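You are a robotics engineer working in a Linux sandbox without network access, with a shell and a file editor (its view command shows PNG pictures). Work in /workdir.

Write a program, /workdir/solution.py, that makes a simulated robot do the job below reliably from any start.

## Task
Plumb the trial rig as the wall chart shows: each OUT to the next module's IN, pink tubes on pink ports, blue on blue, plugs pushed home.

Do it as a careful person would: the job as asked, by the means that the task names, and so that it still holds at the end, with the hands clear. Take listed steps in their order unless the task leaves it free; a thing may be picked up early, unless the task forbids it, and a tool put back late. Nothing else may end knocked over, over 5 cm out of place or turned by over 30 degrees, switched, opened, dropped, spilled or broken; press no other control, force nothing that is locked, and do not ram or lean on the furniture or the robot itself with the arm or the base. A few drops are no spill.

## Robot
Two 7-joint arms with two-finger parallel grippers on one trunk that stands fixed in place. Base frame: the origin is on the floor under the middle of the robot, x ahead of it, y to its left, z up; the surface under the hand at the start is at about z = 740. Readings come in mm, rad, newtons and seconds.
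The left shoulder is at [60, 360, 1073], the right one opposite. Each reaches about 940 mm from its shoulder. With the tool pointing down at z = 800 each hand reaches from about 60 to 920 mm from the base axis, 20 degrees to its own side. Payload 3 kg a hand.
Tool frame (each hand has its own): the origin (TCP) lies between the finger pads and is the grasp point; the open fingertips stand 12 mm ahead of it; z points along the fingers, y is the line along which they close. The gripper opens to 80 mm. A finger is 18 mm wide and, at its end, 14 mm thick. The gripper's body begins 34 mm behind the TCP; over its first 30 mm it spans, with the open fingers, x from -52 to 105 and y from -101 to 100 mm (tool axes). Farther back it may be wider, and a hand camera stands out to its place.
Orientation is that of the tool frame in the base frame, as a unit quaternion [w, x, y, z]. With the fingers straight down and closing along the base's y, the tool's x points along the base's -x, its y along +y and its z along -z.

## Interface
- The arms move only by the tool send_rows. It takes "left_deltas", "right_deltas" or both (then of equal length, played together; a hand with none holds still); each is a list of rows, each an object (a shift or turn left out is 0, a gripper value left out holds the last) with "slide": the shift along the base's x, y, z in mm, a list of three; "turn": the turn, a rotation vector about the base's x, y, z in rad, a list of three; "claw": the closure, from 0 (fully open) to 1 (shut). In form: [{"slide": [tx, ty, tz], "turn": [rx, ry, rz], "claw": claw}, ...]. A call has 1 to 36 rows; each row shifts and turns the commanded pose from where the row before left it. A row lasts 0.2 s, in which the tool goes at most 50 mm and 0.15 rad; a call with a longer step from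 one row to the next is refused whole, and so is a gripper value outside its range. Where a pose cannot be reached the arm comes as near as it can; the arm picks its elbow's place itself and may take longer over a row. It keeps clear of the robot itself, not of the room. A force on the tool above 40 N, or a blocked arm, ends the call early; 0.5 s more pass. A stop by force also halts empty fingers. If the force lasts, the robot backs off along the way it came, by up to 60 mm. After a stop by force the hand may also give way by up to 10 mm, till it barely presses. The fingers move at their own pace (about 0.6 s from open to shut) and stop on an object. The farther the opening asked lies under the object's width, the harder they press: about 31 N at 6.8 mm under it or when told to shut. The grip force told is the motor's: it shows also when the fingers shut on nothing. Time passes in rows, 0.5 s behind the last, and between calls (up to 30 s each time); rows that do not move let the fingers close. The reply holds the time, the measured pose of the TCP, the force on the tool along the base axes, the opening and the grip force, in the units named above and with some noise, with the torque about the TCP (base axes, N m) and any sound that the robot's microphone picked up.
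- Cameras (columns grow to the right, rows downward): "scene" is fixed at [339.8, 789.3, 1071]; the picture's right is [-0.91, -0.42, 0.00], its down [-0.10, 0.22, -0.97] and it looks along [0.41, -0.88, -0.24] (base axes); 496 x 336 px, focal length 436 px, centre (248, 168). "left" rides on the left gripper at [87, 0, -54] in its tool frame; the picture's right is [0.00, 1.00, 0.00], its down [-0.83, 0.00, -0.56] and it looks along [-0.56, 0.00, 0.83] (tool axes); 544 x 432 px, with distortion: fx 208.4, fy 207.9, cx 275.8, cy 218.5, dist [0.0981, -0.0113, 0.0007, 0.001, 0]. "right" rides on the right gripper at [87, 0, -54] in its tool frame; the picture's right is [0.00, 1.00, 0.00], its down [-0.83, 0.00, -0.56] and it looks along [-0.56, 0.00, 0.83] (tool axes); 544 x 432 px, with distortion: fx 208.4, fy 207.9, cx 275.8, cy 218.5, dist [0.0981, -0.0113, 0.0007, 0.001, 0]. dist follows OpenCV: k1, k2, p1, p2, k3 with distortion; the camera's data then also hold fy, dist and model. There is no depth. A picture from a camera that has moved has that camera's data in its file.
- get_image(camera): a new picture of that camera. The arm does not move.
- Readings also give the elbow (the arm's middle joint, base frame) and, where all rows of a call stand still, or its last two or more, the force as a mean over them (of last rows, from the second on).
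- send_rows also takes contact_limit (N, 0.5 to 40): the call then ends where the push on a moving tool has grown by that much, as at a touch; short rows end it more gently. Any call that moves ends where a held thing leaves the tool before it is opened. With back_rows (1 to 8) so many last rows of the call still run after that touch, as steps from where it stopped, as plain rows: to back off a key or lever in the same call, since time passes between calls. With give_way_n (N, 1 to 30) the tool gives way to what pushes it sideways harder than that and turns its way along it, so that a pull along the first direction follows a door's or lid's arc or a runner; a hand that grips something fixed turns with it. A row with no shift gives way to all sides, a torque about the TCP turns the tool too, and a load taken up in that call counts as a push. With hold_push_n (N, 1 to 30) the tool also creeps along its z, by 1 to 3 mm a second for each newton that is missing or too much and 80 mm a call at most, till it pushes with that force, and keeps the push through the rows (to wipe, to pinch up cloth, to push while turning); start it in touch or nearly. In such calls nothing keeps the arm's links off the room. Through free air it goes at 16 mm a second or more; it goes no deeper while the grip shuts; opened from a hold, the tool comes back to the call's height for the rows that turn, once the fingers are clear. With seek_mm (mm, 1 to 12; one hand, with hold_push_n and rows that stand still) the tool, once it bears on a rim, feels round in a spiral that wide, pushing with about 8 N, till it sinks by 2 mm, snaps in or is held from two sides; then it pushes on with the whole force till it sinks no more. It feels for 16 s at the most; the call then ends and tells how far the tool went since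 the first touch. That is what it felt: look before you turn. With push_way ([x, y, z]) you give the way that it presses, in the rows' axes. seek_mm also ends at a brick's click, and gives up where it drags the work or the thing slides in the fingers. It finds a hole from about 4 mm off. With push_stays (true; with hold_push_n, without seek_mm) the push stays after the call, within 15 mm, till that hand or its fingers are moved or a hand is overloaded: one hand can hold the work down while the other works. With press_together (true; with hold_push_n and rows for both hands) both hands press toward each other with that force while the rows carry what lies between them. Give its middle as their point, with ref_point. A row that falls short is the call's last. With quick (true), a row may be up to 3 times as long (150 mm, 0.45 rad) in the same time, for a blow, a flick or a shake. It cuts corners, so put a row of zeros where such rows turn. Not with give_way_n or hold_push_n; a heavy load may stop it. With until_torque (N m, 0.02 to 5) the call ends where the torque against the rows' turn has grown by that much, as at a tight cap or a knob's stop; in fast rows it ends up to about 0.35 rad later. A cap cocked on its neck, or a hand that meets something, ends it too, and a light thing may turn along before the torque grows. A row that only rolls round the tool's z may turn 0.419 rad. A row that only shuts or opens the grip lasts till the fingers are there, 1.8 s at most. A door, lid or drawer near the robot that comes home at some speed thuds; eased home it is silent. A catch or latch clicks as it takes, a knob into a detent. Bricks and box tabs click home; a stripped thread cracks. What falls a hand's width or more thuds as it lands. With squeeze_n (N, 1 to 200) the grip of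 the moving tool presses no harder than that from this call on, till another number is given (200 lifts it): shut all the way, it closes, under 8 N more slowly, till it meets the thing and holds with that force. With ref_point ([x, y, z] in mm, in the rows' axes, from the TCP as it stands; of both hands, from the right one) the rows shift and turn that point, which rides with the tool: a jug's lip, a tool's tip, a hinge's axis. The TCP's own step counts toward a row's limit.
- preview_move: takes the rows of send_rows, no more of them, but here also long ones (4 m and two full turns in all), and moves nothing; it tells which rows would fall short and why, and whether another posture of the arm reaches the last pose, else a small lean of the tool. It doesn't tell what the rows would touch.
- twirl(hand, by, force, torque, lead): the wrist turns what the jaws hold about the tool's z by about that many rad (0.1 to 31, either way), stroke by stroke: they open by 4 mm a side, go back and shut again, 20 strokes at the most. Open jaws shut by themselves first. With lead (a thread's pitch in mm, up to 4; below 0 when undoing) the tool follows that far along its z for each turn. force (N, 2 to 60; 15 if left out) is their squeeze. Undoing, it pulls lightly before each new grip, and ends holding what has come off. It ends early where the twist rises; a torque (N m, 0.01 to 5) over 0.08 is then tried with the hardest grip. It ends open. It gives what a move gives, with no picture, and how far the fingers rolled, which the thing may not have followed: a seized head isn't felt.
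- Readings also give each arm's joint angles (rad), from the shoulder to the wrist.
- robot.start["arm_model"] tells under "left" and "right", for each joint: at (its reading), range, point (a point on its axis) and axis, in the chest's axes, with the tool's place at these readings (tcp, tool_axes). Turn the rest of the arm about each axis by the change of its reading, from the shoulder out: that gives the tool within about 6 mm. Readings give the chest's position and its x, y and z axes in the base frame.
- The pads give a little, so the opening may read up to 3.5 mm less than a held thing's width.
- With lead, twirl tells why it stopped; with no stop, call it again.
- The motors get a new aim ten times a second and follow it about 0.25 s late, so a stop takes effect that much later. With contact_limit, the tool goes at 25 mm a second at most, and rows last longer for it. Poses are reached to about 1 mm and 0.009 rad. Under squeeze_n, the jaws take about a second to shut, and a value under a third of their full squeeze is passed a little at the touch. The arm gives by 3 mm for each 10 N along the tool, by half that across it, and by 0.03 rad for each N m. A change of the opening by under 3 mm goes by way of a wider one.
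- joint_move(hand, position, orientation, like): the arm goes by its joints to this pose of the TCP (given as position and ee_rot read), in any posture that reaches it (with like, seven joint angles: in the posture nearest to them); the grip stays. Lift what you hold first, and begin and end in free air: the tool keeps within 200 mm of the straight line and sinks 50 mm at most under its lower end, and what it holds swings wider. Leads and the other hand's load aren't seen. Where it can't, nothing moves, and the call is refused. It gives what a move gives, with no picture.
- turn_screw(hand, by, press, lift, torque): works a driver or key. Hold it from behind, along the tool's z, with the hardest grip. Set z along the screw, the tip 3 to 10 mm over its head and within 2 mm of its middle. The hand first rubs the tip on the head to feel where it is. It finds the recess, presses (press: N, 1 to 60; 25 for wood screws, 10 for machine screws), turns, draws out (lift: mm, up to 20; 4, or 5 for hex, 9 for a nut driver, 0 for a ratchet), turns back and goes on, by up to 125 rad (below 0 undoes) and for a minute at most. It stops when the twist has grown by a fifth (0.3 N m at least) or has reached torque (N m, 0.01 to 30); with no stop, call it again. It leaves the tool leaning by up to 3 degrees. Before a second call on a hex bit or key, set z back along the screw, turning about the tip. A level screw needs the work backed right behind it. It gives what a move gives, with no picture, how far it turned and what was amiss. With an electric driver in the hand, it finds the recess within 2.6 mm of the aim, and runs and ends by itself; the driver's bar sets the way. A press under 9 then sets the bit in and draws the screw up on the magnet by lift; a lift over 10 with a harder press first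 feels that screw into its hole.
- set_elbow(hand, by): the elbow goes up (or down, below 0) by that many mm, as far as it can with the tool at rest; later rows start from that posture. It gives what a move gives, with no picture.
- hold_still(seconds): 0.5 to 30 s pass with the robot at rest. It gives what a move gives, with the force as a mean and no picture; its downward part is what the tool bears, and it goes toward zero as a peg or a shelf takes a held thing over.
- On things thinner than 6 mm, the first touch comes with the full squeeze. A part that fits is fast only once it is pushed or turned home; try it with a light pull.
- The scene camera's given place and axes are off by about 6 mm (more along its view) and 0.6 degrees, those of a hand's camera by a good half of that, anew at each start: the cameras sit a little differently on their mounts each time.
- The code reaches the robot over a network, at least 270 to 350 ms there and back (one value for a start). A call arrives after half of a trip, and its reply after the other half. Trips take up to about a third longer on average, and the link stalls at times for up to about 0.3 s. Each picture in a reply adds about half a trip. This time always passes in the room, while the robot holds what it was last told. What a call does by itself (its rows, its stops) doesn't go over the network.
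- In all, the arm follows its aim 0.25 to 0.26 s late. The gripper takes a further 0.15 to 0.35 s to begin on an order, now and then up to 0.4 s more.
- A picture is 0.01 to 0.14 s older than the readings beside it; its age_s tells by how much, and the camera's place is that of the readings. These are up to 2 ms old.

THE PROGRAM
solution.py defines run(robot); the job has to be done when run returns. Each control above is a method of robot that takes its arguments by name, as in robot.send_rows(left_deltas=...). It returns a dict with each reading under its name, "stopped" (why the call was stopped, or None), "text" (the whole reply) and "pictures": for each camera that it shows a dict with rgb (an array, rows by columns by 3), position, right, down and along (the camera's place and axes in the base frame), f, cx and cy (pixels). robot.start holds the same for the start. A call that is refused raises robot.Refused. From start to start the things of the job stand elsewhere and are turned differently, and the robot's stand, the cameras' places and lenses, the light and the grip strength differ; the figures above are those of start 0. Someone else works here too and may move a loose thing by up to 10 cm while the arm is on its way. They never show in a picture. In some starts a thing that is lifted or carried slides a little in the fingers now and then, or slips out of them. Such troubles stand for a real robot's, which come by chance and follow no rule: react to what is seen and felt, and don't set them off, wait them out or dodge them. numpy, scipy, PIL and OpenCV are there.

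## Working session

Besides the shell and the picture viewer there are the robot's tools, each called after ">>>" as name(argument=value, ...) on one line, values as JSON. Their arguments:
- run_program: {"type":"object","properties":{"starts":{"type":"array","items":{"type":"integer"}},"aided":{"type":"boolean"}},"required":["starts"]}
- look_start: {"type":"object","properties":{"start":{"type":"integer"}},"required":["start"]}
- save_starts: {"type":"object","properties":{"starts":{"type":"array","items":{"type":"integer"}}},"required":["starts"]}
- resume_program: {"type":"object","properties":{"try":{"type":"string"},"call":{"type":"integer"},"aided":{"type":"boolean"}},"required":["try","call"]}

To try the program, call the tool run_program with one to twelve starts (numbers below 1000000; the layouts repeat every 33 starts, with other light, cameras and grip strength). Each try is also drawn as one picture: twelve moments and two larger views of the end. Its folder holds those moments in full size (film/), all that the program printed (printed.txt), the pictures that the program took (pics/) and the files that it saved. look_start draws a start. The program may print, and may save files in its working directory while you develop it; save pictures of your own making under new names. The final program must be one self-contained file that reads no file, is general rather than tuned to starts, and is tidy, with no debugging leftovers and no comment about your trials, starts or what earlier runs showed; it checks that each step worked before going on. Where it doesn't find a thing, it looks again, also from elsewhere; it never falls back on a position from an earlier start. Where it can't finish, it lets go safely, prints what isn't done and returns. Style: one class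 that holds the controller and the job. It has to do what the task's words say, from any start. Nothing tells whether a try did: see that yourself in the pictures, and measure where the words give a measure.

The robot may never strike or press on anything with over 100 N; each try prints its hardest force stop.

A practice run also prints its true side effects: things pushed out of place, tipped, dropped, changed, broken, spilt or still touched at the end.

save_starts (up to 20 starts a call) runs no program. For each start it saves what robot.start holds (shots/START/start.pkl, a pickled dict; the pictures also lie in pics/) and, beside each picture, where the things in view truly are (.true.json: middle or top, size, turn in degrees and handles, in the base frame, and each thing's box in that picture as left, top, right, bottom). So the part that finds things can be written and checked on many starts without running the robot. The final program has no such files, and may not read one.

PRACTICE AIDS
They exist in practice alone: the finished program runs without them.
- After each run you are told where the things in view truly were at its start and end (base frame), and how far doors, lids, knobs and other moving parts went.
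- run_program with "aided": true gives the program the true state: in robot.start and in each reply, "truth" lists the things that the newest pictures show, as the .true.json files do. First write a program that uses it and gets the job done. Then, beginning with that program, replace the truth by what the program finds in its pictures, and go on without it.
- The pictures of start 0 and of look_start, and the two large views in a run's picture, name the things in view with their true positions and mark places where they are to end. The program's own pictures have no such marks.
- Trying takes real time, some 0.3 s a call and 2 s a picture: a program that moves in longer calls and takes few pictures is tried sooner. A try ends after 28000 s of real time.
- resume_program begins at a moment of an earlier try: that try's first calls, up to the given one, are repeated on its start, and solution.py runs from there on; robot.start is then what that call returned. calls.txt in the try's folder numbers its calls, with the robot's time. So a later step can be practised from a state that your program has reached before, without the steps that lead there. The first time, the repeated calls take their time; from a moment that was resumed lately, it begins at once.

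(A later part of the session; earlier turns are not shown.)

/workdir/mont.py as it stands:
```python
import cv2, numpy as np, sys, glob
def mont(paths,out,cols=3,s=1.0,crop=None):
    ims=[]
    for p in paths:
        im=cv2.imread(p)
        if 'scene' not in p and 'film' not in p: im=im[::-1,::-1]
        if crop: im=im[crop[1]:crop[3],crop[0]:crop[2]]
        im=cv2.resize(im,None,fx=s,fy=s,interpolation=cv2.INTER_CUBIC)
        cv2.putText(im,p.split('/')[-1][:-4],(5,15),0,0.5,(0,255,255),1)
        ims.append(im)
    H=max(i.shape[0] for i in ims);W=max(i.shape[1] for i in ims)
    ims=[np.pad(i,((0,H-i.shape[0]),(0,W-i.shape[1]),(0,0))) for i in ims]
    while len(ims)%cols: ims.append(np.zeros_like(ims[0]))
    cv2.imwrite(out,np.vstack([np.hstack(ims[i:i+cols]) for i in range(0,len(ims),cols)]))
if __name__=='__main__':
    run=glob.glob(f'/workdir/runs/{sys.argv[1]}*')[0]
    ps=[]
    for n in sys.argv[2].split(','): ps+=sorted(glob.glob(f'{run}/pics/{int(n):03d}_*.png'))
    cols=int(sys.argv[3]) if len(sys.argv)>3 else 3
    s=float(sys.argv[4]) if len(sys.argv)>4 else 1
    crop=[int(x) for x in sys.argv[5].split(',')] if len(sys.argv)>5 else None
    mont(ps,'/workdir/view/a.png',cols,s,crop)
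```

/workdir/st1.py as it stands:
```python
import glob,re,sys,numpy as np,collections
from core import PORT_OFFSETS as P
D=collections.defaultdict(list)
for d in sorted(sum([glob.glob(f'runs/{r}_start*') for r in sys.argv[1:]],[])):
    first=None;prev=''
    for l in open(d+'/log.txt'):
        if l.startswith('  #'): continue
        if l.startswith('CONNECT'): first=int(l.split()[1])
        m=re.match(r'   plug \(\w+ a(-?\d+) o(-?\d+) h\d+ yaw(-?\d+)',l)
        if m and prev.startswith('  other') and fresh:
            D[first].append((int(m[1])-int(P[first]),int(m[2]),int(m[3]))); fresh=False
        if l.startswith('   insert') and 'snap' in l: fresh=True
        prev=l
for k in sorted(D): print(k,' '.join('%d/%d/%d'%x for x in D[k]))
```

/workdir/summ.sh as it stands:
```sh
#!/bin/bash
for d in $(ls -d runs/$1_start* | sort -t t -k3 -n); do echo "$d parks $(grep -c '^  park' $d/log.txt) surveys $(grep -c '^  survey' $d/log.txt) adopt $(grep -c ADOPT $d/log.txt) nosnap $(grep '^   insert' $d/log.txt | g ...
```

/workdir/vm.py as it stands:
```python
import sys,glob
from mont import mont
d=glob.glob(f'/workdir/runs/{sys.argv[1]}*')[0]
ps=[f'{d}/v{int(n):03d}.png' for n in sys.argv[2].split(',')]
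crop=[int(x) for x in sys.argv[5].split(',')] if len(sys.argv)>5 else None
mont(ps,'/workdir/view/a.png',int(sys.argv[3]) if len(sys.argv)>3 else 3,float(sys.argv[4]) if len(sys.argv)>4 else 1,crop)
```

>>> run_program(starts=[15,16,17,18,19,20,21,22,23,24,25,26], aided=true)

```text
start 15: the program ran to its end; ended at 936 s after 430 calls; force stops 0; side effects: none; picture: runs/017_start15/film.png
truly, at the start (base frame, mm): pink jumper tube middle [569.0, 288.0, 743.0]; pink luer plug middle [644.0, 321.0, 746.0], turned -80.0 degrees; pink luer plug middle [650.0, 282.0, 746.0], turned -80.0 degrees; blue jumper tube middle [589.0, 225.0, 743.0]; blue luer plug middle [669.0, 243.0, 746.0], turned -91.0 degrees; blue luer plug middle [668.0, 204.0, 746.0], turned -91.0 degrees; pink jumper tube middle [548.0, 151.0, 743.0]; pink luer plug middle [628.0, 166.0, 746.0], turned -93.0 degrees; pink luer plug middle [626.0, 127.0, 746.0], turned -93.0 degrees; blue jumper tube middle [614.0, 84.0, 743.0]; blue luer plug middle [694.0, 99.0, 746.0], turned -93.0 degrees; blue luer plug middle [692.0, 60.0, 746.0], turned -93.0 degrees; pink jumper tube middle [607.0, -10.0, 743.0]; pink luer plug middle [683.0, 18.0, 746.0], turned -84.0 degrees; pink luer plug middle [688.0, -21.0, 746.0], turned -84.0 degrees; blue jumper tube middle [554.0, -90.0, 743.0]
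truly, at the end (base frame, mm): pink jumper tube middle [684.0, 95.0, 774.0]; pink luer plug middle [753.0, 145.0, 785.0], turned -80.0 degrees; pink luer plug middle [767.0, 69.0, 785.0], turned -81.0 degrees; blue jumper tube middle [678.0, 129.0, 773.0]; blue luer plug middle [748.0, 180.0, 785.0], turned -80.0 degrees; blue luer plug middle [761.0, 103.0, 785.0], turned -81.0 degrees; pink jumper tube middle [653.0, 275.0, 773.0]; pink luer plug middle [723.0, 326.0, 785.0], turned -80.0 degrees; pink luer plug middle [736.0, 249.0, 785.0], turned -80.0 degrees; blue jumper tube middle [659.0, 241.0, 774.0]; blue luer plug middle [729.0, 291.0, 785.0], turned -80.0 degrees; blue luer plug middle [742.0, 215.0, 785.0], turned -80.0 degrees; pink jumper tube middle [708.0, -33.0, 773.0]; pink luer plug middle [772.0, 34.0, 785.0], turned -80.0 degrees; pink luer plug middle [791.0, -77.0, 785.0], turned -81.0 degrees; blue jumper tube middle [704.0, -34.0, 775.0]
All plugs are home.

start 16: the program ran to its end; ended at 949 s after 430 calls; force stops 0; side effects: none; picture: runs/017_start16/film.png
truly, at the start (base frame, mm): pink jumper tube middle [590.0, 204.0, 743.0]; pink luer plug middle [670.0, 223.0, 746.0], turned -91.0 degrees; pink luer plug middle [669.0, 184.0, 746.0], turned -90.0 degrees; blue jumper tube middle [567.0, 139.0, 743.0]; blue luer plug middle [648.0, 150.0, 746.0], turned -96.0 degrees; blue luer plug middle [644.0, 111.0, 746.0], turned -96.0 degrees; pink jumper tube middle [569.0, 80.0, 743.0]; pink luer plug middle [650.0, 76.0, 746.0], turned -107.0 degrees; pink luer plug middle [639.0, 38.0, 746.0], turned -107.0 degrees; blue jumper tube middle [585.0, -49.0, 743.0]; blue luer plug middle [654.0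, -5.0, 746.0], turned -72.0 degrees; blue luer plug middle [666.0, -43.0, 746.0], turned -72.0 degrees; pink jumper tube middle [585.0, -114.0, 743.0]; pink luer plug middle [663.0, -89.0, 746.0], turned -86.0 degrees; pink luer plug middle [666.0, -128.0, 746.0], turned -86.0 degrees; blue jumper tube middle [582.0, -187.0, 743.0]
truly, at the end (base frame, mm): pink jumper tube middle [667.0, -136.0, 773.0]; pink luer plug middle [737.0, -75.0, 785.0], turned -86.0 degrees; pink luer plug middle [745.0, -187.0, 785.0], turned -86.0 degrees; blue jumper tube middle [653.0, 29.0, 773.0]; blue luer plug middle [727.0, 73.0, 785.0], turned -86.0 degrees; blue luer plug middle [732.0, -5.0, 785.0], turned -86.0 degrees; pink jumper tube middle [642.0, 177.0, 773.0]; pink luer plug middle [717.0, 220.0, 785.0], turned -85.0 degrees; pink luer plug middle [722.0, 143.0, 785.0], turned -87.0 degrees; blue jumper tube middle [645.0, 142.0, 773.0]; blue luer plug middle [719.0, 186.0, 785.0], turned -86.0 degrees; blue luer plug middle [725.0, 108.0, 785.0], turned -86.0 degrees; pink jumper tube middle [655.0, -5.0, 774.0]; pink luer plug middle [729.0, 38.0, 785.0], turned -86.0 degrees; pink luer plug middle [735.0, -40.0, 785.0], turned -87.0 degrees; blue jumper tube middle [663.0, -136.0, 775.0]
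All plugs are home.

start 17: the program ran to its end; ended at 973 s after 469 calls; force stops 0; side effects: none; picture: runs/017_start17/film.png
truly, at the start (base frame, mm): pink jumper tube middle [545.0, 377.0, 743.0]; pink luer plug middle [626.0, 386.0, 746.0], turned -97.0 degrees; pink luer plug middle [621.0, 348.0, 746.0], turned -97.0 degrees; blue jumper tube middle [615.0, 308.0, 743.0]; blue luer plug middle [695.0, 324.0, 746.0], turned -92.0 degrees; blue luer plug middle [693.0, 285.0, 746.0], turned -92.0 degrees; pink jumper tube middle [601.0, 197.0, 743.0]; pink luer plug middle [668.0, 245.0, 746.0], turned -70.0 degrees; pink luer plug middle [683.0, 201.0, 746.0], turned -73.0 degrees; blue jumper tube middle [626.0, 174.0, 744.0]; blue luer plug middle [700.0, 142.0, 746.0], turned -128.0 degrees; blue luer plug middle [680.0, 114.0, 746.0], turned -125.0 degrees; pink jumper tube middle [562.0, 85.0, 743.0]; pink luer plug middle [641.0, 64.0, 746.0], turned -119.0 degrees; pink luer plug middle [622.0, 30.0, 746.0], turned -119.0 degrees; blue jumper tube middle [611.0, -27.0, 743.0]
truly, at the end (base frame, mm): pink jumper tube middle [659.0, 355.0, 770.0]; pink luer plug middle [732.0, 400.0, 785.0], turned -85.0 degrees; pink luer plug middle [739.0, 322.0, 785.0], turned -85.0 degrees; blue jumper tube middle [672.0, 208.0, 773.0]; blue luer plug middle [745.0, 252.0, 785.0], turned -85.0 degrees; blue luer plug middle [752.0, 175.0, 785.0], turned -85.0 degrees; pink jumper tube middle [701.0, -122.0, 774.0]; pink luer plug middle [775.0, -77.0, 785.0], turned -85.0 degrees; pink luer plug middle [782.0, -155.0, 785.0], turned -85.0 degrees; blue jumper tube middle [661.0, 320.0, 774.0]; blue luer plug middle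 [735.0, 365.0, 785.0], turned -84.0 degrees; blue luer plug middle [742.0, 287.0, 785.0], turned -85.0 degrees; pink jumper tube middle [675.0, 172.0, 773.0]; pink luer plug middle [748.0, 217.0, 785.0], turned -84.0 degrees; pink luer plug middle [755.0, 140.0, 785.0], turned -85.0 degrees; blue jumper tube middle [684.0, 42.0, 786.0]
All plugs are home.

start 18: the program ran to its end; ended at 1057 s after 499 calls; force stops 0; side effects: none; picture: runs/017_start18/film.png
truly, at the start (base frame, mm): pink jumper tube middle [595.0, 227.0, 743.0]; pink luer plug middle [666.0, 267.0, 746.0], turned -75.0 degrees; pink luer plug middle [676.0, 229.0, 746.0], turned -75.0 degrees; blue jumper tube middle [534.0, 118.0, 744.0]; blue luer plug middle [606.0, 152.0, 746.0], turned -78.0 degrees; blue luer plug middle [611.0, 136.0, 746.0], turned -64.0 degrees; pink jumper tube middle [550.0, 68.0, 745.0]; pink luer plug middle [632.0, 72.0, 749.0], turned -102.0 degrees; pink luer plug middle [625.0, 33.0, 746.0], turned -101.0 degrees; blue jumper tube middle [598.0, -25.0, 743.0]; blue luer plug middle [677.0, -8.0, 746.0], turned -91.0 degrees; blue luer plug middle [676.0, -47.0, 746.0], turned -91.0 degrees; pink jumper tube middle [599.0, -107.0, 743.0]; pink luer plug middle [677.0, -85.0, 746.0], turned -88.0 degrees; pink luer plug middle [678.0, -124.0, 746.0], turned -88.0 degrees; blue jumper tube middle [570.0, -175.0, 743.0]
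truly, at the end (base frame, mm): pink jumper tube middle [643.0, 143.0, 773.0]; pink luer plug middle [713.0, 193.0, 785.0], turned -80.0 degrees; pink luer plug middle [726.0, 117.0, 785.0], turned -81.0 degrees; blue jumper tube middle [718.0, -295.0, 773.0]; blue luer plug middle [788.0, -244.0, 785.0], turned -80.0 degrees; blue luer plug middle [801.0, -321.0, 785.0], turned -81.0 degrees; pink jumper tube middle [724.0, -330.0, 774.0]; pink luer plug middle [793.0, -279.0, 785.0], turned -80.0 degrees; pink luer plug middle [807.0, -356.0, 785.0], turned -80.0 degrees; blue jumper tube middle [649.0, 108.0, 774.0]; blue luer plug middle [719.0, 159.0, 785.0], turned -80.0 degrees; blue luer plug middle [732.0, 82.0, 785.0], turned -80.0 degrees; pink jumper tube middle [674.0, -38.0, 774.0]; pink luer plug middle [744.0, 13.0, 785.0], turned -80.0 degrees; pink luer plug middle [757.0, -64.0, 785.0], turned -80.0 degrees; blue jumper tube middle [669.0, -3.0, 770.0]
Ports 10 and 11: the jumper slipped in the fingers.
All plugs are home.

start 19: the program ran to its end; ended at 939 s after 450 calls; force stops 0; side effects: none; picture: runs/017_start19/film.png
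truly, at the start (base frame, mm): pink jumper tube middle [569.0, 197.0, 743.0]; pink luer plug middle [643.0, 232.0, 746.0], turned -78.0 degrees; pink luer plug middle [651.0, 194.0, 746.0], turned -78.0 degrees; blue jumper tube middle [574.0, 138.0, 743.0]; blue luer plug middle [656.0, 145.0, 746.0], turned -99.0 degrees; blue luer plug middle [649.0, 107.0, 746.0], turned -99.0 degrees; pink jumper tube middle [583.0, 58.0, 743.0]; pink luer plug middle [663.0, 72.0, 746.0], turned -93.0 degrees; pink luer plug middle [661.0, 33.0, 746.0], turned -93.0 degrees; blue jumper tube middle [560.0, -21.0, 743.0]; blue luer plug middle [642.0, -15.0, 746.0], turned -100.0 degrees; blue luer plug middle [635.0, -53.0, 746.0], turned -100.0 degrees; pink jumper tube middle [584.0, -122.0, 743.0]; pink luer plug middle [659.0, -92.0, 746.0], turned -80.0 degrees; pink luer plug middle [666.0, -130.0, 746.0], turned -80.0 degrees; blue jumper tube middle [535.0, -193.0, 743.0]
truly, at the end (base frame, mm): pink jumper tube middle [673.0, -146.0, 773.0]; pink luer plug middle [754.0, -100.0, 785.0], turned -97.0 degrees; pink luer plug middle [740.0, -212.0, 785.0], turned -98.0 degrees; blue jumper tube middle [691.0, 18.0, 773.0]; blue luer plug middle [772.0, 46.0, 785.0], turned -97.0 degrees; blue luer plug middle [762.0, -31.0, 785.0], turned -98.0 degrees; pink jumper tube middle [709.0, 165.0, 773.0]; pink luer plug middle [790.0, 193.0, 785.0], turned -97.0 degrees; pink luer plug middle [781.0, 116.0, 785.0], turned -97.0 degrees; blue jumper tube middle [704.0, 130.0, 774.0]; blue luer plug middle [786.0, 159.0, 785.0], turned -97.0 degrees; blue luer plug middle [776.0, 81.0, 785.0], turned -98.0 degrees; pink jumper tube middle [686.0, -14.0, 774.0]; pink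 luer plug middle [768.0, 12.0, 785.0], turned -97.0 degrees; pink luer plug middle [758.0, -66.0, 785.0], turned -97.0 degrees; blue jumper tube middle [669.0, -146.0, 774.0]
All plugs are home.

start 20: the program ran to its end; ended at 903 s after 429 calls; force stops 1, the hardest at 40 N; side effects: none; picture: runs/017_start20/film.png
truly, at the start (base frame, mm): pink jumper tube middle [605.0, 155.0, 743.0]; pink luer plug middle [659.0, 216.0, 746.0], turned -55.0 degrees; pink luer plug middle [681.0, 184.0, 746.0], turned -55.0 degrees; blue jumper tube middle [635.0, 101.0, 743.0]; blue luer plug middle [712.0, 130.0, 746.0], turned -83.0 degrees; blue luer plug middle [717.0, 91.0, 746.0], turned -83.0 degrees; pink jumper tube middle [605.0, 5.0, 743.0]; pink luer plug middle [680.0, 37.0, 746.0], turned -81.0 degrees; pink luer plug middle [686.0, -2.0, 746.0], turned -81.0 degrees; blue jumper tube middle [603.0, -63.0, 743.0]; blue luer plug middle [683.0, -47.0, 746.0], turned -93.0 degrees; blue luer plug middle [681.0, -86.0, 746.0], turned -93.0 degrees; pink jumper tube middle [606.0, -134.0, 743.0]; pink luer plug middle [687.0, -140.0, 746.0], turned -108.0 degrees; pink luer plug middle [675.0, -177.0, 746.0], turned -108.0 degrees; blue jumper tube middle [605.0, -215.0, 743.0]
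truly, at the end (base frame, mm): pink jumper tube middle [676.0, -350.0, 775.0]; pink luer plug middle [755.0, -315.0, 785.0], turned -93.0 degrees; pink luer plug middle [751.0, -393.0, 785.0], turned -93.0 degrees; blue jumper tube middle [696.0, 93.0, 773.0]; blue luer plug middle [775.0, 128.0, 785.0], turned -92.0 degrees; blue luer plug middle [771.0, 50.0, 785.0], turned -93.0 degrees; pink jumper tube middle [698.0, 128.0, 770.0]; pink luer plug middle [776.0, 163.0, 785.0], turned -92.0 degrees; pink luer plug middle [773.0, 85.0, 785.0], turned -93.0 degrees; blue jumper tube middle [691.0, -19.0, 773.0]; blue luer plug middle [770.0, 15.0, 785.0], turned -92.0 degrees; blue luer plug middle [766.0, -63.0, 785.0], turned -93.0 degrees; pink jumper tube middle [689.0, -55.0, 773.0]; pink luer plug middle [768.0, -20.0, 785.0], turned -92.0 degrees; pink luer plug middle [765.0, -98.0, 785.0], turned -93.0 degrees; blue jumper tube middle [683.0, -185.0, 771.0]
All plugs are home.

start 21: the program ran to its end; ended at 1923 s after 922 calls; force stops 0; side effects: none; picture: runs/017_start21/film.png
truly, at the start (base frame, mm): pink jumper tube middle [622.0, 295.0, 743.0]; pink luer plug middle [703.0, 271.0, 746.0], turned -129.0 degrees; pink luer plug middle [678.0, 241.0, 746.0], turned -129.0 degrees; blue jumper tube middle [606.0, 128.0, 745.0]; blue luer plug middle [681.0, 162.0, 746.0], turned -79.0 degrees; blue luer plug middle [687.0, 124.0, 747.0], turned -79.0 degrees; pink jumper tube middle [593.0, 80.0, 744.0]; pink luer plug middle [674.0, 81.0, 746.0], turned -103.0 degrees; pink luer plug middle [667.0, 45.0, 746.0], turned -101.0 degrees; blue jumper tube middle [586.0, -18.0, 743.0]; blue luer plug middle [665.0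, 1.0, 746.0], turned -90.0 degrees; blue luer plug middle [665.0, -38.0, 746.0], turned -90.0 degrees; pink jumper tube middle [582.0, -75.0, 743.0]; pink luer plug middle [663.0, -82.0, 746.0], turned -109.0 degrees; pink luer plug middle [651.0, -119.0, 746.0], turned -109.0 degrees; blue jumper tube middle [556.0, -136.0, 743.0]
truly, at the end (base frame, mm): pink jumper tube middle [716.0, -339.0, 773.0]; pink luer plug middle [795.0, -363.0, 785.0], turned -83.0 degrees; blue jumper tube middle [676.0, -3.0, 773.0]; blue luer plug middle [748.0, 44.0, 785.0], turned -83.0 degrees; blue luer plug middle [757.0, -34.0, 785.0], turned -84.0 degrees; pink jumper tube middle [658.0, 144.0, 773.0]; pink luer plug middle [731.0, 191.0, 785.0], turned -83.0 degrees; pink luer plug middle [740.0, 114.0, 785.0], turned -84.0 degrees; blue jumper tube middle [662.0, 109.0, 773.0]; blue luer plug middle [735.0, 156.0, 785.0], turned -82.0 degrees; blue luer plug middle [744.0, 79.0, 785.0], turned -84.0 degrees; pink jumper tube middle [679.0, -38.0, 773.0]; pink luer plug middle [752.0, 9.0, 785.0], turned -82.0 degrees; pink luer plug middle [761.0, -68.0, 785.0], turned -84.0 degrees; blue jumper tube middle [711.0, -297.0, 770.0]; blue luer plug middle [791.0, -328.0, 785.0], turned -84.0 degrees
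Ports 9 and 12: the jumper's other plug lies badly.
Ports 9 and 12: the jumper's other plug lies badly.
Ports 14 and 16: the fingers came down on something.
Ports 14 and 16: the plug is not where it was seen.
Ports 14 and 16: the fingers came down on something.
Ports 14 and 16: the fingers came down on something.
Ports 14 and 16: the plug is not where it was seen.
Ports 14 and 16: the fingers came down on something.
Ports 14 and 16: the fingers came down on something.
Ports 14 and 16: the fingers came down on something.
Ports 14 and 16: the fingers came down on something.
Ports 14 and 16: the fingers came down on something.
Ports 14 and 16: the fingers came down on something.
Ports 14 and 16: the fingers came down on something.
Ports 14 and 16: the fingers came down on something.
Ports 14 and 16: the fingers came down on something.
Ports 14 and 16: the fingers came down on something.
Ports 14 and 16: the fingers came down on something.
All plugs are home.

start 22: the program ran to its end; ended at 1048 s after 501 calls; force stops 0; side effects: none; picture: runs/017_start22/film.png
truly, at the start (base frame, mm): pink jumper tube middle [669.0, 346.0, 743.0]; pink luer plug middle [751.0, 332.0, 746.0], turned -117.0 degrees; pink luer plug middle [733.0, 297.0, 746.0], turned -117.0 degrees; blue jumper tube middle [541.0, 193.0, 743.0]; blue luer plug middle [620.0, 214.0, 746.0], turned -88.0 degrees; blue luer plug middle [621.0, 175.0, 746.0], turned -88.0 degrees; pink jumper tube middle [603.0, 108.0, 743.0]; pink luer plug middle [680.0, 134.0, 746.0], turned -85.0 degrees; pink luer plug middle [683.0, 95.0, 746.0], turned -85.0 degrees; blue jumper tube middle [597.0, 27.0, 743.0]; blue luer plug middle [672.0, 58.0, 746.0], turned -81.0 degrees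; blue luer plug middle [678.0, 20.0, 746.0], turned -81.0 degrees; pink jumper tube middle [550.0, -46.0, 743.0]; pink luer plug middle [627.0, -17.0, 746.0], turned -83.0 degrees; pink luer plug middle [631.0, -55.0, 746.0], turned -83.0 degrees; blue jumper tube middle [570.0, -129.0, 743.0]
truly, at the end (base frame, mm): pink jumper tube middle [663.0, -11.0, 773.0]; pink luer plug middle [735.0, 38.0, 785.0], turned -84.0 degrees; pink luer plug middle [743.0, -39.0, 785.0], turned -85.0 degrees; blue jumper tube middle [659.0, 26.0, 773.0]; blue luer plug middle [731.0, 73.0, 785.0], turned -83.0 degrees; blue luer plug middle [740.0, -5.0, 785.0], turned -84.0 degrees; pink jumper tube middle [643.0, 174.0, 773.0]; pink luer plug middle [715.0, 220.0, 785.0], turned -83.0 degrees; pink luer plug middle [724.0, 142.0, 785.0], turned -84.0 degrees; blue jumper tube middle [675.0, -138.0, 774.0]; blue luer plug middle [751.0, -109.0, 785.0], turned -84.0 degrees; blue luer plug middle [756.0, -152.0, 785.0], turned -84.0 degrees; pink jumper tube middle [694.0, -303.0, 775.0]; pink luer plug middle [775.0, -334.0, 786.0], turned -85.0 degrees; blue jumper tube middle [646.0, 139.0, 773.0]; blue luer plug middle [719.0, 185.0, 785.0], turned -83.0 degrees
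Ports 14 and 16: the jumper's other plug was not found.
Ports 14 and 16: the jumper's other plug was not found.
Ports 14 and 16: the plug sits badly in the fingers.
All plugs are home.

start 23: the program ran to its end; ended at 949 s after 450 calls; force stops 0; side effects: none; picture: runs/017_start23/film.png
truly, at the start (base frame, mm): pink jumper tube middle [538.0, 187.0, 743.0]; pink luer plug middle [609.0, 228.0, 746.0], turned -74.0 degrees; pink luer plug middle [620.0, 191.0, 746.0], turned -74.0 degrees; blue jumper tube middle [578.0, 134.0, 743.0]; blue luer plug middle [658.0, 145.0, 746.0], turned -96.0 degrees; blue luer plug middle [654.0, 106.0, 746.0], turned -96.0 degrees; pink jumper tube middle [576.0, 26.0, 743.0]; pink luer plug middle [644.0, 71.0, 746.0], turned -71.0 degrees; pink luer plug middle [657.0, 34.0, 746.0], turned -71.0 degrees; blue jumper tube middle [597.0, -44.0, 743.0]; blue luer plug middle [672.0, -11.0, 746.0], turned -79.0 degrees; blue luer plug middle [679.0, -49.0, 746.0], turned -79.0 degrees; pink jumper tube middle [571.0, -101.0, 743.0]; pink luer plug middle [651.0, -82.0, 746.0], turned -90.0 degrees; pink luer plug middle [651.0, -121.0, 746.0], turned -90.0 degrees; blue jumper tube middle [565.0, -159.0, 743.0]
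truly, at the end (base frame, mm): pink jumper tube middle [634.0, -292.0, 774.0]; pink luer plug middle [711.0, -253.0, 785.0], turned -90.0 degrees; pink luer plug middle [711.0, -331.0, 785.0], turned -90.0 degrees; blue jumper tube middle [631.0, 152.0, 774.0]; blue luer plug middle [708.0, 190.0, 785.0], turned -89.0 degrees; blue luer plug middle [708.0, 113.0, 785.0], turned -90.0 degrees; pink jumper tube middle [631.0, 187.0, 773.0]; pink luer plug middle [708.0, 225.0, 785.0], turned -89.0 degrees; pink luer plug middle [708.0, 148.0, 785.0], turned -90.0 degrees; blue jumper tube middle [632.0, 39.0, 773.0]; blue luer plug middle [709.0, 78.0, 785.0], turned -89.0 degrees; blue luer plug middle [709.0, 0.0, 785.0], turned -90.0 degrees; pink jumper tube middle [632.0, 4.0, 774.0]; pink luer plug middle [709.0, 43.0, 785.0], turned -89.0 degrees; pink luer plug middle [709.0, -35.0, 785.0], turned -90.0 degrees; blue jumper tube middle [632.0, -127.0, 775.0]
All plugs are home.

start 24: the program ran to its end; ended at 908 s after 429 calls; force stops 0; side effects: none; picture: runs/017_start24/film.png
truly, at the start (base frame, mm): pink jumper tube middle [656.0, 183.0, 743.0]; pink luer plug middle [735.0, 201.0, 746.0], turned -91.0 degrees; pink luer plug middle [735.0, 163.0, 746.0], turned -91.0 degrees; blue jumper tube middle [579.0, 129.0, 743.0]; blue luer plug middle [658.0, 131.0, 746.0], turned -103.0 degrees; blue luer plug middle [657.0, 108.0, 746.0], turned -92.0 degrees; pink jumper tube middle [642.0, 78.0, 743.0]; pink luer plug middle [724.0, 85.0, 746.0], turned -99.0 degrees; pink luer plug middle [718.0, 46.0, 746.0], turned -99.0 degrees; blue jumper tube middle [582.0, 2.0, 743.0]; blue luer plug middle [664.0, 6.0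, 746.0], turned -101.0 degrees; blue luer plug middle [656.0, -32.0, 746.0], turned -101.0 degrees; pink jumper tube middle [624.0, -81.0, 743.0]; pink luer plug middle [705.0, -77.0, 746.0], turned -101.0 degrees; pink luer plug middle [698.0, -115.0, 746.0], turned -101.0 degrees; blue jumper tube middle [580.0, -206.0, 743.0]
truly, at the end (base frame, mm): pink jumper tube middle [688.0, 199.0, 773.0]; pink luer plug middle [762.0, 243.0, 785.0], turned -85.0 degrees; pink luer plug middle [768.0, 165.0, 785.0], turned -86.0 degrees; blue jumper tube middle [691.0, 164.0, 774.0]; blue luer plug middle [765.0, 208.0, 785.0], turned -85.0 degrees; blue luer plug middle [771.0, 131.0, 785.0], turned -86.0 degrees; pink jumper tube middle [702.0, 16.0, 773.0]; pink luer plug middle [776.0, 61.0, 785.0], turned -85.0 degrees; pink luer plug middle [783.0, -17.0, 785.0], turned -86.0 degrees; blue jumper tube middle [700.0, 52.0, 773.0]; blue luer plug middle [774.0, 96.0, 785.0], turned -85.0 degrees; blue luer plug middle [780.0, 18.0, 785.0], turned -86.0 degrees; pink jumper tube middle [716.0, -114.0, 773.0]; pink luer plug middle [785.0, -52.0, 785.0], turned -85.0 degrees; pink luer plug middle [794.0, -165.0, 785.0], turned -86.0 degrees; blue jumper tube middle [712.0, -114.0, 775.0]
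All plugs are home.

start 25: the program ran to its end; ended at 1356 s after 648 calls; force stops 0; side effects: none; picture: runs/017_start25/film.png
truly, at the start (base frame, mm): pink jumper tube middle [608.0, 280.0, 743.0]; pink luer plug middle [690.0, 276.0, 746.0], turned -107.0 degrees; pink luer plug middle [678.0, 239.0, 746.0], turned -107.0 degrees; blue jumper tube middle [614.0, 109.0, 743.0]; blue luer plug middle [678.0, 149.0, 746.0], turned -58.0 degrees; blue luer plug middle [698.0, 116.0, 746.0], turned -58.0 degrees; pink jumper tube middle [558.0, 65.0, 744.0]; pink luer plug middle [640.0, 71.0, 746.0], turned -99.0 degrees; pink luer plug middle [633.0, 33.0, 747.0], turned -100.0 degrees; blue jumper tube middle [626.0, 32.0, 743.0]; blue luer plug middle [696.0, 74.0, 746.0], turned -73.0 degrees; blue luer plug middle [708.0, 37.0, 746.0], turned -73.0 degrees; pink jumper tube middle [558.0, -134.0, 743.0]; pink luer plug middle [628.0, -92.0, 746.0], turned -73.0 degrees; pink luer plug middle [639.0, -129.0, 746.0], turned -73.0 degrees; blue jumper tube middle [621.0, -161.0, 743.0]
truly, at the end (base frame, mm): pink jumper tube middle [734.0, 204.0, 773.0]; pink luer plug middle [815.0, 233.0, 785.0], turned -96.0 degrees; pink luer plug middle [806.0, 156.0, 785.0], turned -97.0 degrees; blue jumper tube middle [720.0, 69.0, 773.0]; blue luer plug middle [798.0, 86.0, 785.0], turned -96.0 degrees; blue luer plug middle [789.0, 9.0, 785.0], turned -97.0 degrees; pink jumper tube middle [712.0, 23.0, 775.0]; pink luer plug middle [794.0, 51.0, 785.0], turned -96.0 degrees; pink luer plug middle [785.0, -26.0, 785.0], turned -97.0 degrees; blue jumper tube middle [730.0, 169.0, 773.0]; blue luer plug middle [811.0,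 198.0, 785.0], turned -96.0 degrees; blue luer plug middle [802.0, 121.0, 785.0], turned -97.0 degrees; pink jumper tube middle [701.0, -108.0, 771.0]; pink luer plug middle [781.0, -61.0, 785.0], turned -96.0 degrees; pink luer plug middle [768.0, -173.0, 785.0], turned -97.0 degrees; blue jumper tube middle [697.0, -117.0, 777.0]
Ports 9 and 12: the plug sits badly in the fingers.
Ports 9 and 12: the plug sits badly in the fingers.
Ports 9 and 12: the plug sits badly in the fingers.
Ports 9 and 12: the plug sits badly in the fingers.
All plugs are home.

start 26: the program ran to its end; ended at 978 s after 450 calls; force stops 0; side effects: none; picture: runs/017_start26/film.png
truly, at the start (base frame, mm): pink jumper tube middle [574.0, 263.0, 743.0]; pink luer plug middle [654.0, 281.0, 746.0], turned -92.0 degrees; pink luer plug middle [653.0, 242.0, 746.0], turned -91.0 degrees; blue jumper tube middle [613.0, 189.0, 743.0]; blue luer plug middle [694.0, 191.0, 746.0], turned -102.0 degrees; blue luer plug middle [686.0, 153.0, 746.0], turned -102.0 degrees; pink jumper tube middle [645.0, 111.0, 743.0]; pink luer plug middle [726.0, 117.0, 746.0], turned -99.0 degrees; pink luer plug middle [720.0, 79.0, 746.0], turned -99.0 degrees; blue jumper tube middle [616.0, 35.0, 743.0]; blue luer plug middle [697.0, 35.0, 746.0], turned -104.0 degrees; blue luer plug middle [688.0, -3.0, 746.0], turned -103.0 degrees; pink jumper tube middle [648.0, -50.0, 743.0]; pink luer plug middle [728.0, -37.0, 746.0], turned -94.0 degrees; pink luer plug middle [725.0, -76.0, 746.0], turned -94.0 degrees; blue jumper tube middle [640.0, -135.0, 743.0]
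truly, at the end (base frame, mm): pink jumper tube middle [693.0, 261.0, 770.0]; pink luer plug middle [768.0, 301.0, 785.0], turned -88.0 degrees; pink luer plug middle [770.0, 224.0, 785.0], turned -89.0 degrees; blue jumper tube middle [696.0, 113.0, 773.0]; blue luer plug middle [772.0, 153.0, 785.0], turned -88.0 degrees; blue luer plug middle [774.0, 76.0, 785.0], turned -89.0 degrees; pink jumper tube middle [702.0, -52.0, 773.0]; pink luer plug middle [775.0, 6.0, 785.0], turned -88.0 degrees; pink luer plug middle [778.0, -107.0, 785.0], turned -89.0 degrees; blue jumper tube middle [693.0, 227.0, 774.0]; blue luer plug middle [769.0, 266.0, 785.0], turned -88.0 degrees; blue luer plug middle [771.0, 189.0, 785.0], turned -89.0 degrees; pink jumper tube middle [696.0, 78.0, 774.0]; pink luer plug middle [773.0, 118.0, 785.0], turned -88.0 degrees; pink luer plug middle [774.0, 41.0, 785.0], turned -89.0 degrees; blue jumper tube middle [698.0, -52.0, 775.0]
Ports 10 and 11: the jumper slipped in the fingers.
All plugs are home.
```

```bash
cd /workdir; ./summ.sh 017; python3 st1.py 017; awk '/CONNECT 8/{f=1} f' runs/017_start21/log.txt | grep -E 'img|^  (other|ends|surv|park)|plug \(|TROUBLE|CONNECT|touch|insert' | awk '/img/{n=$1;next}{print n,$0}' | cut -c1-130 | grep -v ends | head -60
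```

```text
runs/017_start15 parks 4 surveys 12 adopt 1 nosnap 0 trouble 0 changed 0 rig [731.8 327.8] 9.67 740.89 10 pbpbbpbppbbpbpbp done 15+1 max 10.2
runs/017_start16 parks 4 surveys 12 adopt 0 nosnap 0 trouble 0 changed 0 rig [726.  221.5] 4.04 740.57 10 pbpbbpbppbbpbpbp done 15+1 max 10.2
runs/017_start17 parks 6 surveys 14 adopt 1 nosnap 0 trouble 0 changed 0 rig [742.3 400. ] 4.92 741.58 10 pbpbbpbppbbpbpbp done 15+1 max 10.5
runs/017_start18 parks 6 surveys 16 adopt 1 nosnap 0 trouble 1 changed 0 rig [722.8 194.5] 9.62 740.47 10 pbpbbpbppbbpbpbp done 15+1 max 10.2
runs/017_start19 parks 5 surveys 13 adopt 0 nosnap 0 trouble 0 changed 0 rig [800.2 192.7] -7.15 740.54 10 pbpbbpbppbbpbpbp done 15+1 max 10.0
runs/017_start20 parks 4 surveys 12 adopt 1 nosnap 0 trouble 0 changed 0 rig [785.5 162.6] -2.56 740.4 10 pbpbbpbppbbpbpbp done 15+1 max 10.0
runs/017_start21 parks 9 surveys 20 adopt 0 nosnap 0 trouble 18 changed 0 rig [740. 192.] 6.68 740.46 10 pbpbbpbppbbpbpbp done 15+1 max 10.8
runs/017_start22 parks 5 surveys 13 adopt 3 nosnap 0 trouble 3 changed 0 rig [724.8 220.9] 6.17 740.66 10 pbpbbpbppbbpbpbp done 15+1 max 10.2
runs/017_start23 parks 5 surveys 13 adopt 1 nosnap 0 trouble 0 changed 0 rig [717.1 225.9] 0.42 740.39 10 pbpbbpbppbbpbpbp done 15+1 max 10.2
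runs/017_start24 parks 4 surveys 12 adopt 1 nosnap 0 trouble 0 changed 0 rig [771.5 244.2] 4.55 740.5 10 pbpbbpbppbbpbpbp done 15+1 max 10.2
runs/017_start25 parks 7 surveys 16 adopt 4 nosnap 0 trouble 4 changed 0 rig [825.2 231.8] -6.67 740.66 10 pbpbbpbppbbpbpbp done 15+1 max 10.5
runs/017_start26 parks 4 surveys 13 adopt 0 nosnap 0 trouble 1 changed 0 rig [778.2 302.1] 1.31 740.36 10 pbpbbpbppbbpbpbp done 15+1 max 10.2
0 108/88/-62 105/79/-58 108/83/-60 107/79/-58 109/87/-62 108/84/-61 98/61/-48 109/86/-62 107/83/-60 103/75/-56 113/102/-70 108/82/-59
1 109/85/-62 108/83/-60 110/91/-64 109/81/-59 110/85/-61 107/76/-57 109/89/-63 110/82/-60 108/81/-59 108/80/-59 114/96/-67 107/76/-57
4 106/78/-58 109/88/-62 108/81/-59 107/87/-61 108/84/-60 106/78/-57 103/71/-54 106/83/-58 106/78/-58 110/94/-67 90/88/-53 107/83/-61
5 106/76/-58 110/87/-63 108/77/-58 107/77/-57 107/84/-59 107/75/-56 107/78/-58 107/74/-58 106/74/-56 109/78/-58 108/83/-60 108/76/-57
8 109/87/-60 108/83/-59 110/91/-63 112/91/-64 111/92/-63 107/82/-58 110/75/-60 107/82/-57 108/83/-58 108/87/-61 106/79/-57 106/80/-53 109/88/-56 110/91/-64
9 108/86/-62 109/86/-62 108/83/-61 108/84/-60 108/84/-61 105/75/-56 106/83/-60 108/89/-62 104/74/-56 108/88/-62 99/51/-50 106/79/-58
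12 107/85/-61 109/89/-63 109/86/-62 115/113/-76 106/82/-60 105/76/-57 105/77/-58 110/93/-65 106/77/-57 105/79/-58 107/82/-60 100/73/-54
13 106/76/-57 107/75/-57 109/77/-58 99/60/-47 107/76/-56 108/78/-58 112/64/-61 109/63/-60 110/59/-58 110/60/-58 111/62/-60 110/58/-57 110/63/-61 102/50/-49 81/37/-29 105/71/-55 109/84/-61 109/80/-59 106/75/-56
 CONNECT 8 11
#348   survey [('p', 2, 331, 378), ('b', 2, 239, 385), ('p', 2, 144, 371)]
#353    plug (pink a141 o289 h6 yaw-19 p-0 m0.90)  tilt/roll [-13.1  -0. ] gap 18.5
#353    touch [-0.4 -0.6 -0.2] True
#362   #365 t769 r [758.9, -103.9, 793.6] F[-0.2, 0.3, -0.3] g11.1 the right tool went since the first touch: [6.1, 0.6, 0.0] hear
#362    insert 8 [ 9.4 -0.   0.1] heard: snap
#369   other ['(pink a397 o60 h6 yaw-54 p0 m0.95)']
#369 TROUBLE 8 11 the jumper's other plug lies badly
#377   other ['(pink a397 o60 h6 yaw-53 p0 m0.95)']
#377 TROUBLE 8 11 the jumper's other plug lies badly
#394   #397 t835 r [758.1, -104.0, 791.7] F[-1.2, -0.5, 0.5] g11.0 the right tool went since the first touch: [6.6, 0.8, 0.4] hear
#394    insert 8 [ 8.8 -0.1  0.1] heard: snap
#401   other ['(pink a405 o75 h6 yaw-61 p-0 m0.96)']
#403    plug (pink a406 o75 h6 yaw-60 p-0 m0.91)  tilt/roll [-13.    5.1] gap 24.66
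#403    touch [-0.2 -0.7  0.3] True
#410   #413 t866 r [773.2, -215.8, 795.6] F[0.2, -1.1, -0.7] g10.7 the right tool went since the first touch: [6.1, 0.9, 0.3] hear
#410    insert 11 [10.   0.1 -0.8] heard: snap
#410 CONNECT 12 14
#421   survey [('p', 2, 331, 378), ('b', 2, 239, 385)]
#426    plug (blue a229 o301 h6 yaw-7 p-0 m0.89)  tilt/roll [-13.1   0. ] gap 18.5
#426    touch [ 0.4 -0.2 -0.2] True
#435   #438 t918 r [776.1, -251.0, 794.0] F[0.1, -0.3, -0.1] g11.1 the right tool went since the first touch: [6.2, 0.7, 0.3] hear
#435    insert 12 [ 8.8 -0.2 -0.4] heard: snap
#442   other ['(blue a549 o77 h6 yaw-58 p-0 m0.98)']
#444    plug (blue a549 o77 h6 yaw-58 p-0 m0.92)  tilt/roll [-13.    2.9] gap 22.9
#444    touch [-0.5  0.  -0. ] True
#451   #454 t949 r [784.5, -328.4, 795.3] F[0.2, -0.1, -0.3] g10.7 the right tool went since the first touch: [5.8, 0.8, 0.1] hear
#451    insert 14 [ 8.6 -0.1 -0.8] heard: snap
#451 CONNECT 13 15
#462   survey [('p', 2, 331, 378)]
#467    plug (pink a331 o293 h6 yaw-22 p-0 m0.89) err [-0.3 -0.   0.7] -0 tilt/roll [-13.1   0. ] gap 18.5
#467    touch [0.5 0.4 0.1] True
#476   #479 t998 r [780.6, -285.6, 794.2] F[-2.6, -0.7, -0.2] g10.9 the right tool went since the first touch: [6.0, 0.7, 0.1] hea
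#476    insert 13 [ 9.  -0.1 -0.3] heard: snap
#483   other ['(pink a591 o64 h6 yaw-62 p-0 m0.94)']
#485    plug (pink a591 o64 h6 yaw-61 p-0 m0.92) err [ 0.4 -0.3 -0.3] -1 tilt/roll [-13.    5.1] gap 28.18
#485    touch [-1.3  2.   3.9] True
#485 TROUBLE 13 15 the fingers came down on something
#495   other ['(pink a591 o64 h6 yaw-62 p-0 m0.94)']
#497    plug (pink a591 o63 h6 yaw-62 p-0 m0.91) err [ 0.8 -0.3 -0.3] -1 tilt/roll [-13.    5.1] gap 28.18
#497 TROUBLE 13 15 the plug is not where it was seen
#514   #517 t1078 r [780.3, -285.6, 792.5] F[-0.1, -0.5, -0.7] g11.1 the right tool went since the first touch: [6.0, 0.6, 0.3] he
#514    insert 13 [ 8.9 -0.3 -0.3] heard: snap
#521   other ['(pink a588 o63 h6 yaw-60 p-0 m0.94)']
#523    plug (pink a588 o63 h6 yaw-60 p-0 m0.91) err [1.  0.2 0.7] -0 tilt/roll [-13.    5.1] gap 28.18
#523    touch [-0.6  1.   3.6] True
#523 TROUBLE 13 15 the fingers came down on something
#533   other ['(pink a589 o63 h6 yaw-59 p-0 m0.94)']
#535    plug (pink a589 o63 h6 yaw-60 p-0 m0.92) err [1.  0.1 0.7] -1 tilt/roll [-13.    5.1] gap 28.18
#535    touch [-0.1 -0.   3.8] True
#535 TROUBLE 13 15 the fingers came down on something
#559   survey [('p', 2, 481, 191)]
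#559   park 0.11 [ 621.1 -330.1  752.5] -> [400.   0.] 1.0
#564    touch [ 0.4  0.8 -0.1] True
#579   survey [('p', 2, 148, 366)]
#584    plug (pink a130 o278 h6 yaw-11 p-0 m0.91) err [ 0.7 -0.   0.7] 1 tilt/roll [-13.1   0. ] gap 18.5
#584    touch [-0.6  0.9 -0.3] True
#593   #596 t1247 r [779.9, -285.6, 792.8] F[-0.5, 0.3, 1.2] g10.9 the right tool went since the first touch: [5.6, 0.7, 0.4] hear
#593    insert 13 [ 9.5  0.  -0.9] heard: snap
#600   other ['(pink a589 o59 h6 yaw-58 p-0 m0.94)']
```

View /workdir/runs/017_start21/film.png

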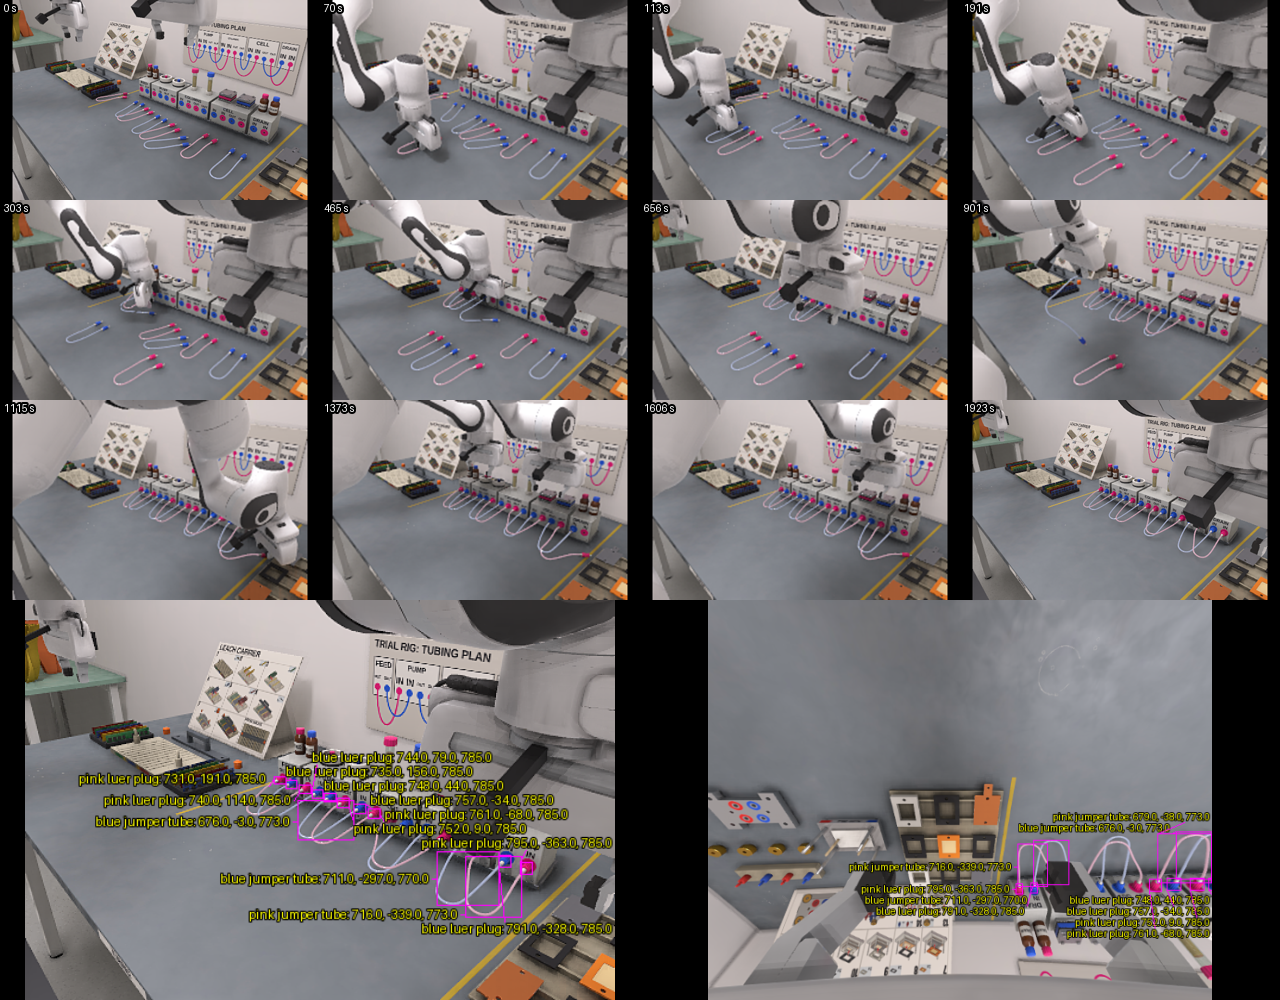

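```bash
cd /workdir && python3 vm.py 017_start21 369,483,485,521,523,600 3 0.95; for s in 22 25; do echo == $s; awk '/CONNECT 8/{f=1} f' runs/017_start$s/log.txt | grep -E 'img|^  (other|surv|park)|plug \(|TROUBLE|CONNECT|touch|insert|held|ADOPT|gap' | awk '/img/{n=$1;next} /^  #/{next} {print n,$0}' | cut -c1-150 | grep -B7 -A1 TROUBLE | head -44; done
```

```text
== 22
#415    plug (pink a387 o298 h6 yaw-7 p-0 m0.91) err [-0.1 -0.4  0.9] -0 tilt/roll [-13.1   0. ] gap 18.5
#415    touch [-0.5 -0.4 -0.3] True
#415    gap 11.1
#424    held [-4.6  0.   8.7] -> [-4.3 -0.   8.4] pitch -0.1 1.57 0.95 ['true [-4.7  0.8  9.5] tilt 90']
#424    insert 13 [ 8.4 -0.2 -0.3] heard: snap
#431   other []
#433   other []
#433 TROUBLE 13 15 the jumper's other plug was not found
#439   other []
#441   other []
#441 TROUBLE 13 15 the jumper's other plug was not found
#444    gap 11.0
--
#456    insert 13 [ 9.2 -0.1 -0.3] heard: snap
#463   other ['(pink a560 o36 h6 yaw-30 p-0 m0.93)']
#465    plug (pink a560 o37 h6 yaw-29 p-0 m0.89) err [-1.   0.1  0.9] 1 tilt/roll [-19.6   2.9] gap 26.42
#465    touch [-0.4 -0.1 -0.4] True
#465    gap 10.9
#472    held [-2.1  0.  11.5] -> [-4.5 -0.   5.3] pitch 0.21 37.57 0.85 ['true [-4.   0.1 13.4] tilt 88']
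#472    ADOPT
#472 TROUBLE 13 15 the plug sits badly in the fingers
#482   other ['(pink a560 o28 h6 yaw-24 p-0 m0.93)']
== 25
#341    insert 8 [ 9.1  0.3 -0.8] heard: snap
#348   other ['(pink a402 o80 h6 yaw-58 p0 m0.95)']
#350    plug (pink a402 o79 h6 yaw-57 p-0 m0.60) err [ 0.8 -0.5  0.9] 1 tilt/roll [-13.    5.1] gap 22.02
#350    touch [0.5 0.1 0.5] False
#350    gap 10.6
#357    held [-2.9 -0.  12.2] -> [-3.5  0.   9.1] pitch 0.04 11.05 0.95 ['true [-4.6  0.3 10.2] tilt 101']
#357    ADOPT
#357 TROUBLE 8 11 the plug sits badly in the fingers
#370   other ['(pink a403 o76 h6 yaw-53 p0 m0.95)']
#372    plug (pink a403 o75 h6 yaw-52 p0 m0.61) err [0.4 0.1 0.9] 0 tilt/roll [-13.    5.1] gap 21.14
#372    touch [ 0.3 -0.7  0. ] True
#372    gap 11.0
#379    held [-3.2 -0.  11.5] -> [-4.  -0.   8.1] pitch -0.06 9.29 0.95 ['true [-5.1 -0.2 10.2] tilt 100']
#379    ADOPT
#379 TROUBLE 8 11 the plug sits badly in the fingers
#389    gap 11.2
--
#401    insert 8 [ 8.8  0.1 -0.3] heard: snap
#408   other ['(pink a401 o80 h6 yaw-54 p0 m0.95)']
#410    plug (pink a402 o80 h6 yaw-53 p0 m0.62) err [ 0.5 -0.3  0.9] 1 tilt/roll [-13.    5.1] gap 20.26
#410    touch [ 1.3 -0.1  0.3] True
#410    gap 10.8
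#417    held [-2.2 -0.  11.5] -> [-2.7  0.   9.1] pitch 0.14 9.15 0.96 ['true [-2.5 -0.2 10. ] tilt 98']
#417    ADOPT
#417 TROUBLE 8 11 the plug sits badly in the fingers
#430   other ['(pink a402 o78 h6 yaw-52 p0 m0.95)']
#432    plug (pink a403 o77 h6 yaw-51 p0 m0.62) err [ 0.7 -0.2  0.9] 0 tilt/roll [-13.    5.1] gap 20.26
#432    touch [0.5 0.7 0.3] True
#432    gap 11.0
#439    held [-3.8 -0.  12.2] -> [-4.2 -0.   9.5] pitch 0.46 10.32 0.96 ['true [-3.7 -0.5  9.9] tilt 99']
#439    ADOPT
#439 TROUBLE 8 11 the plug sits badly in the fingers
#449    gap 11.6
```

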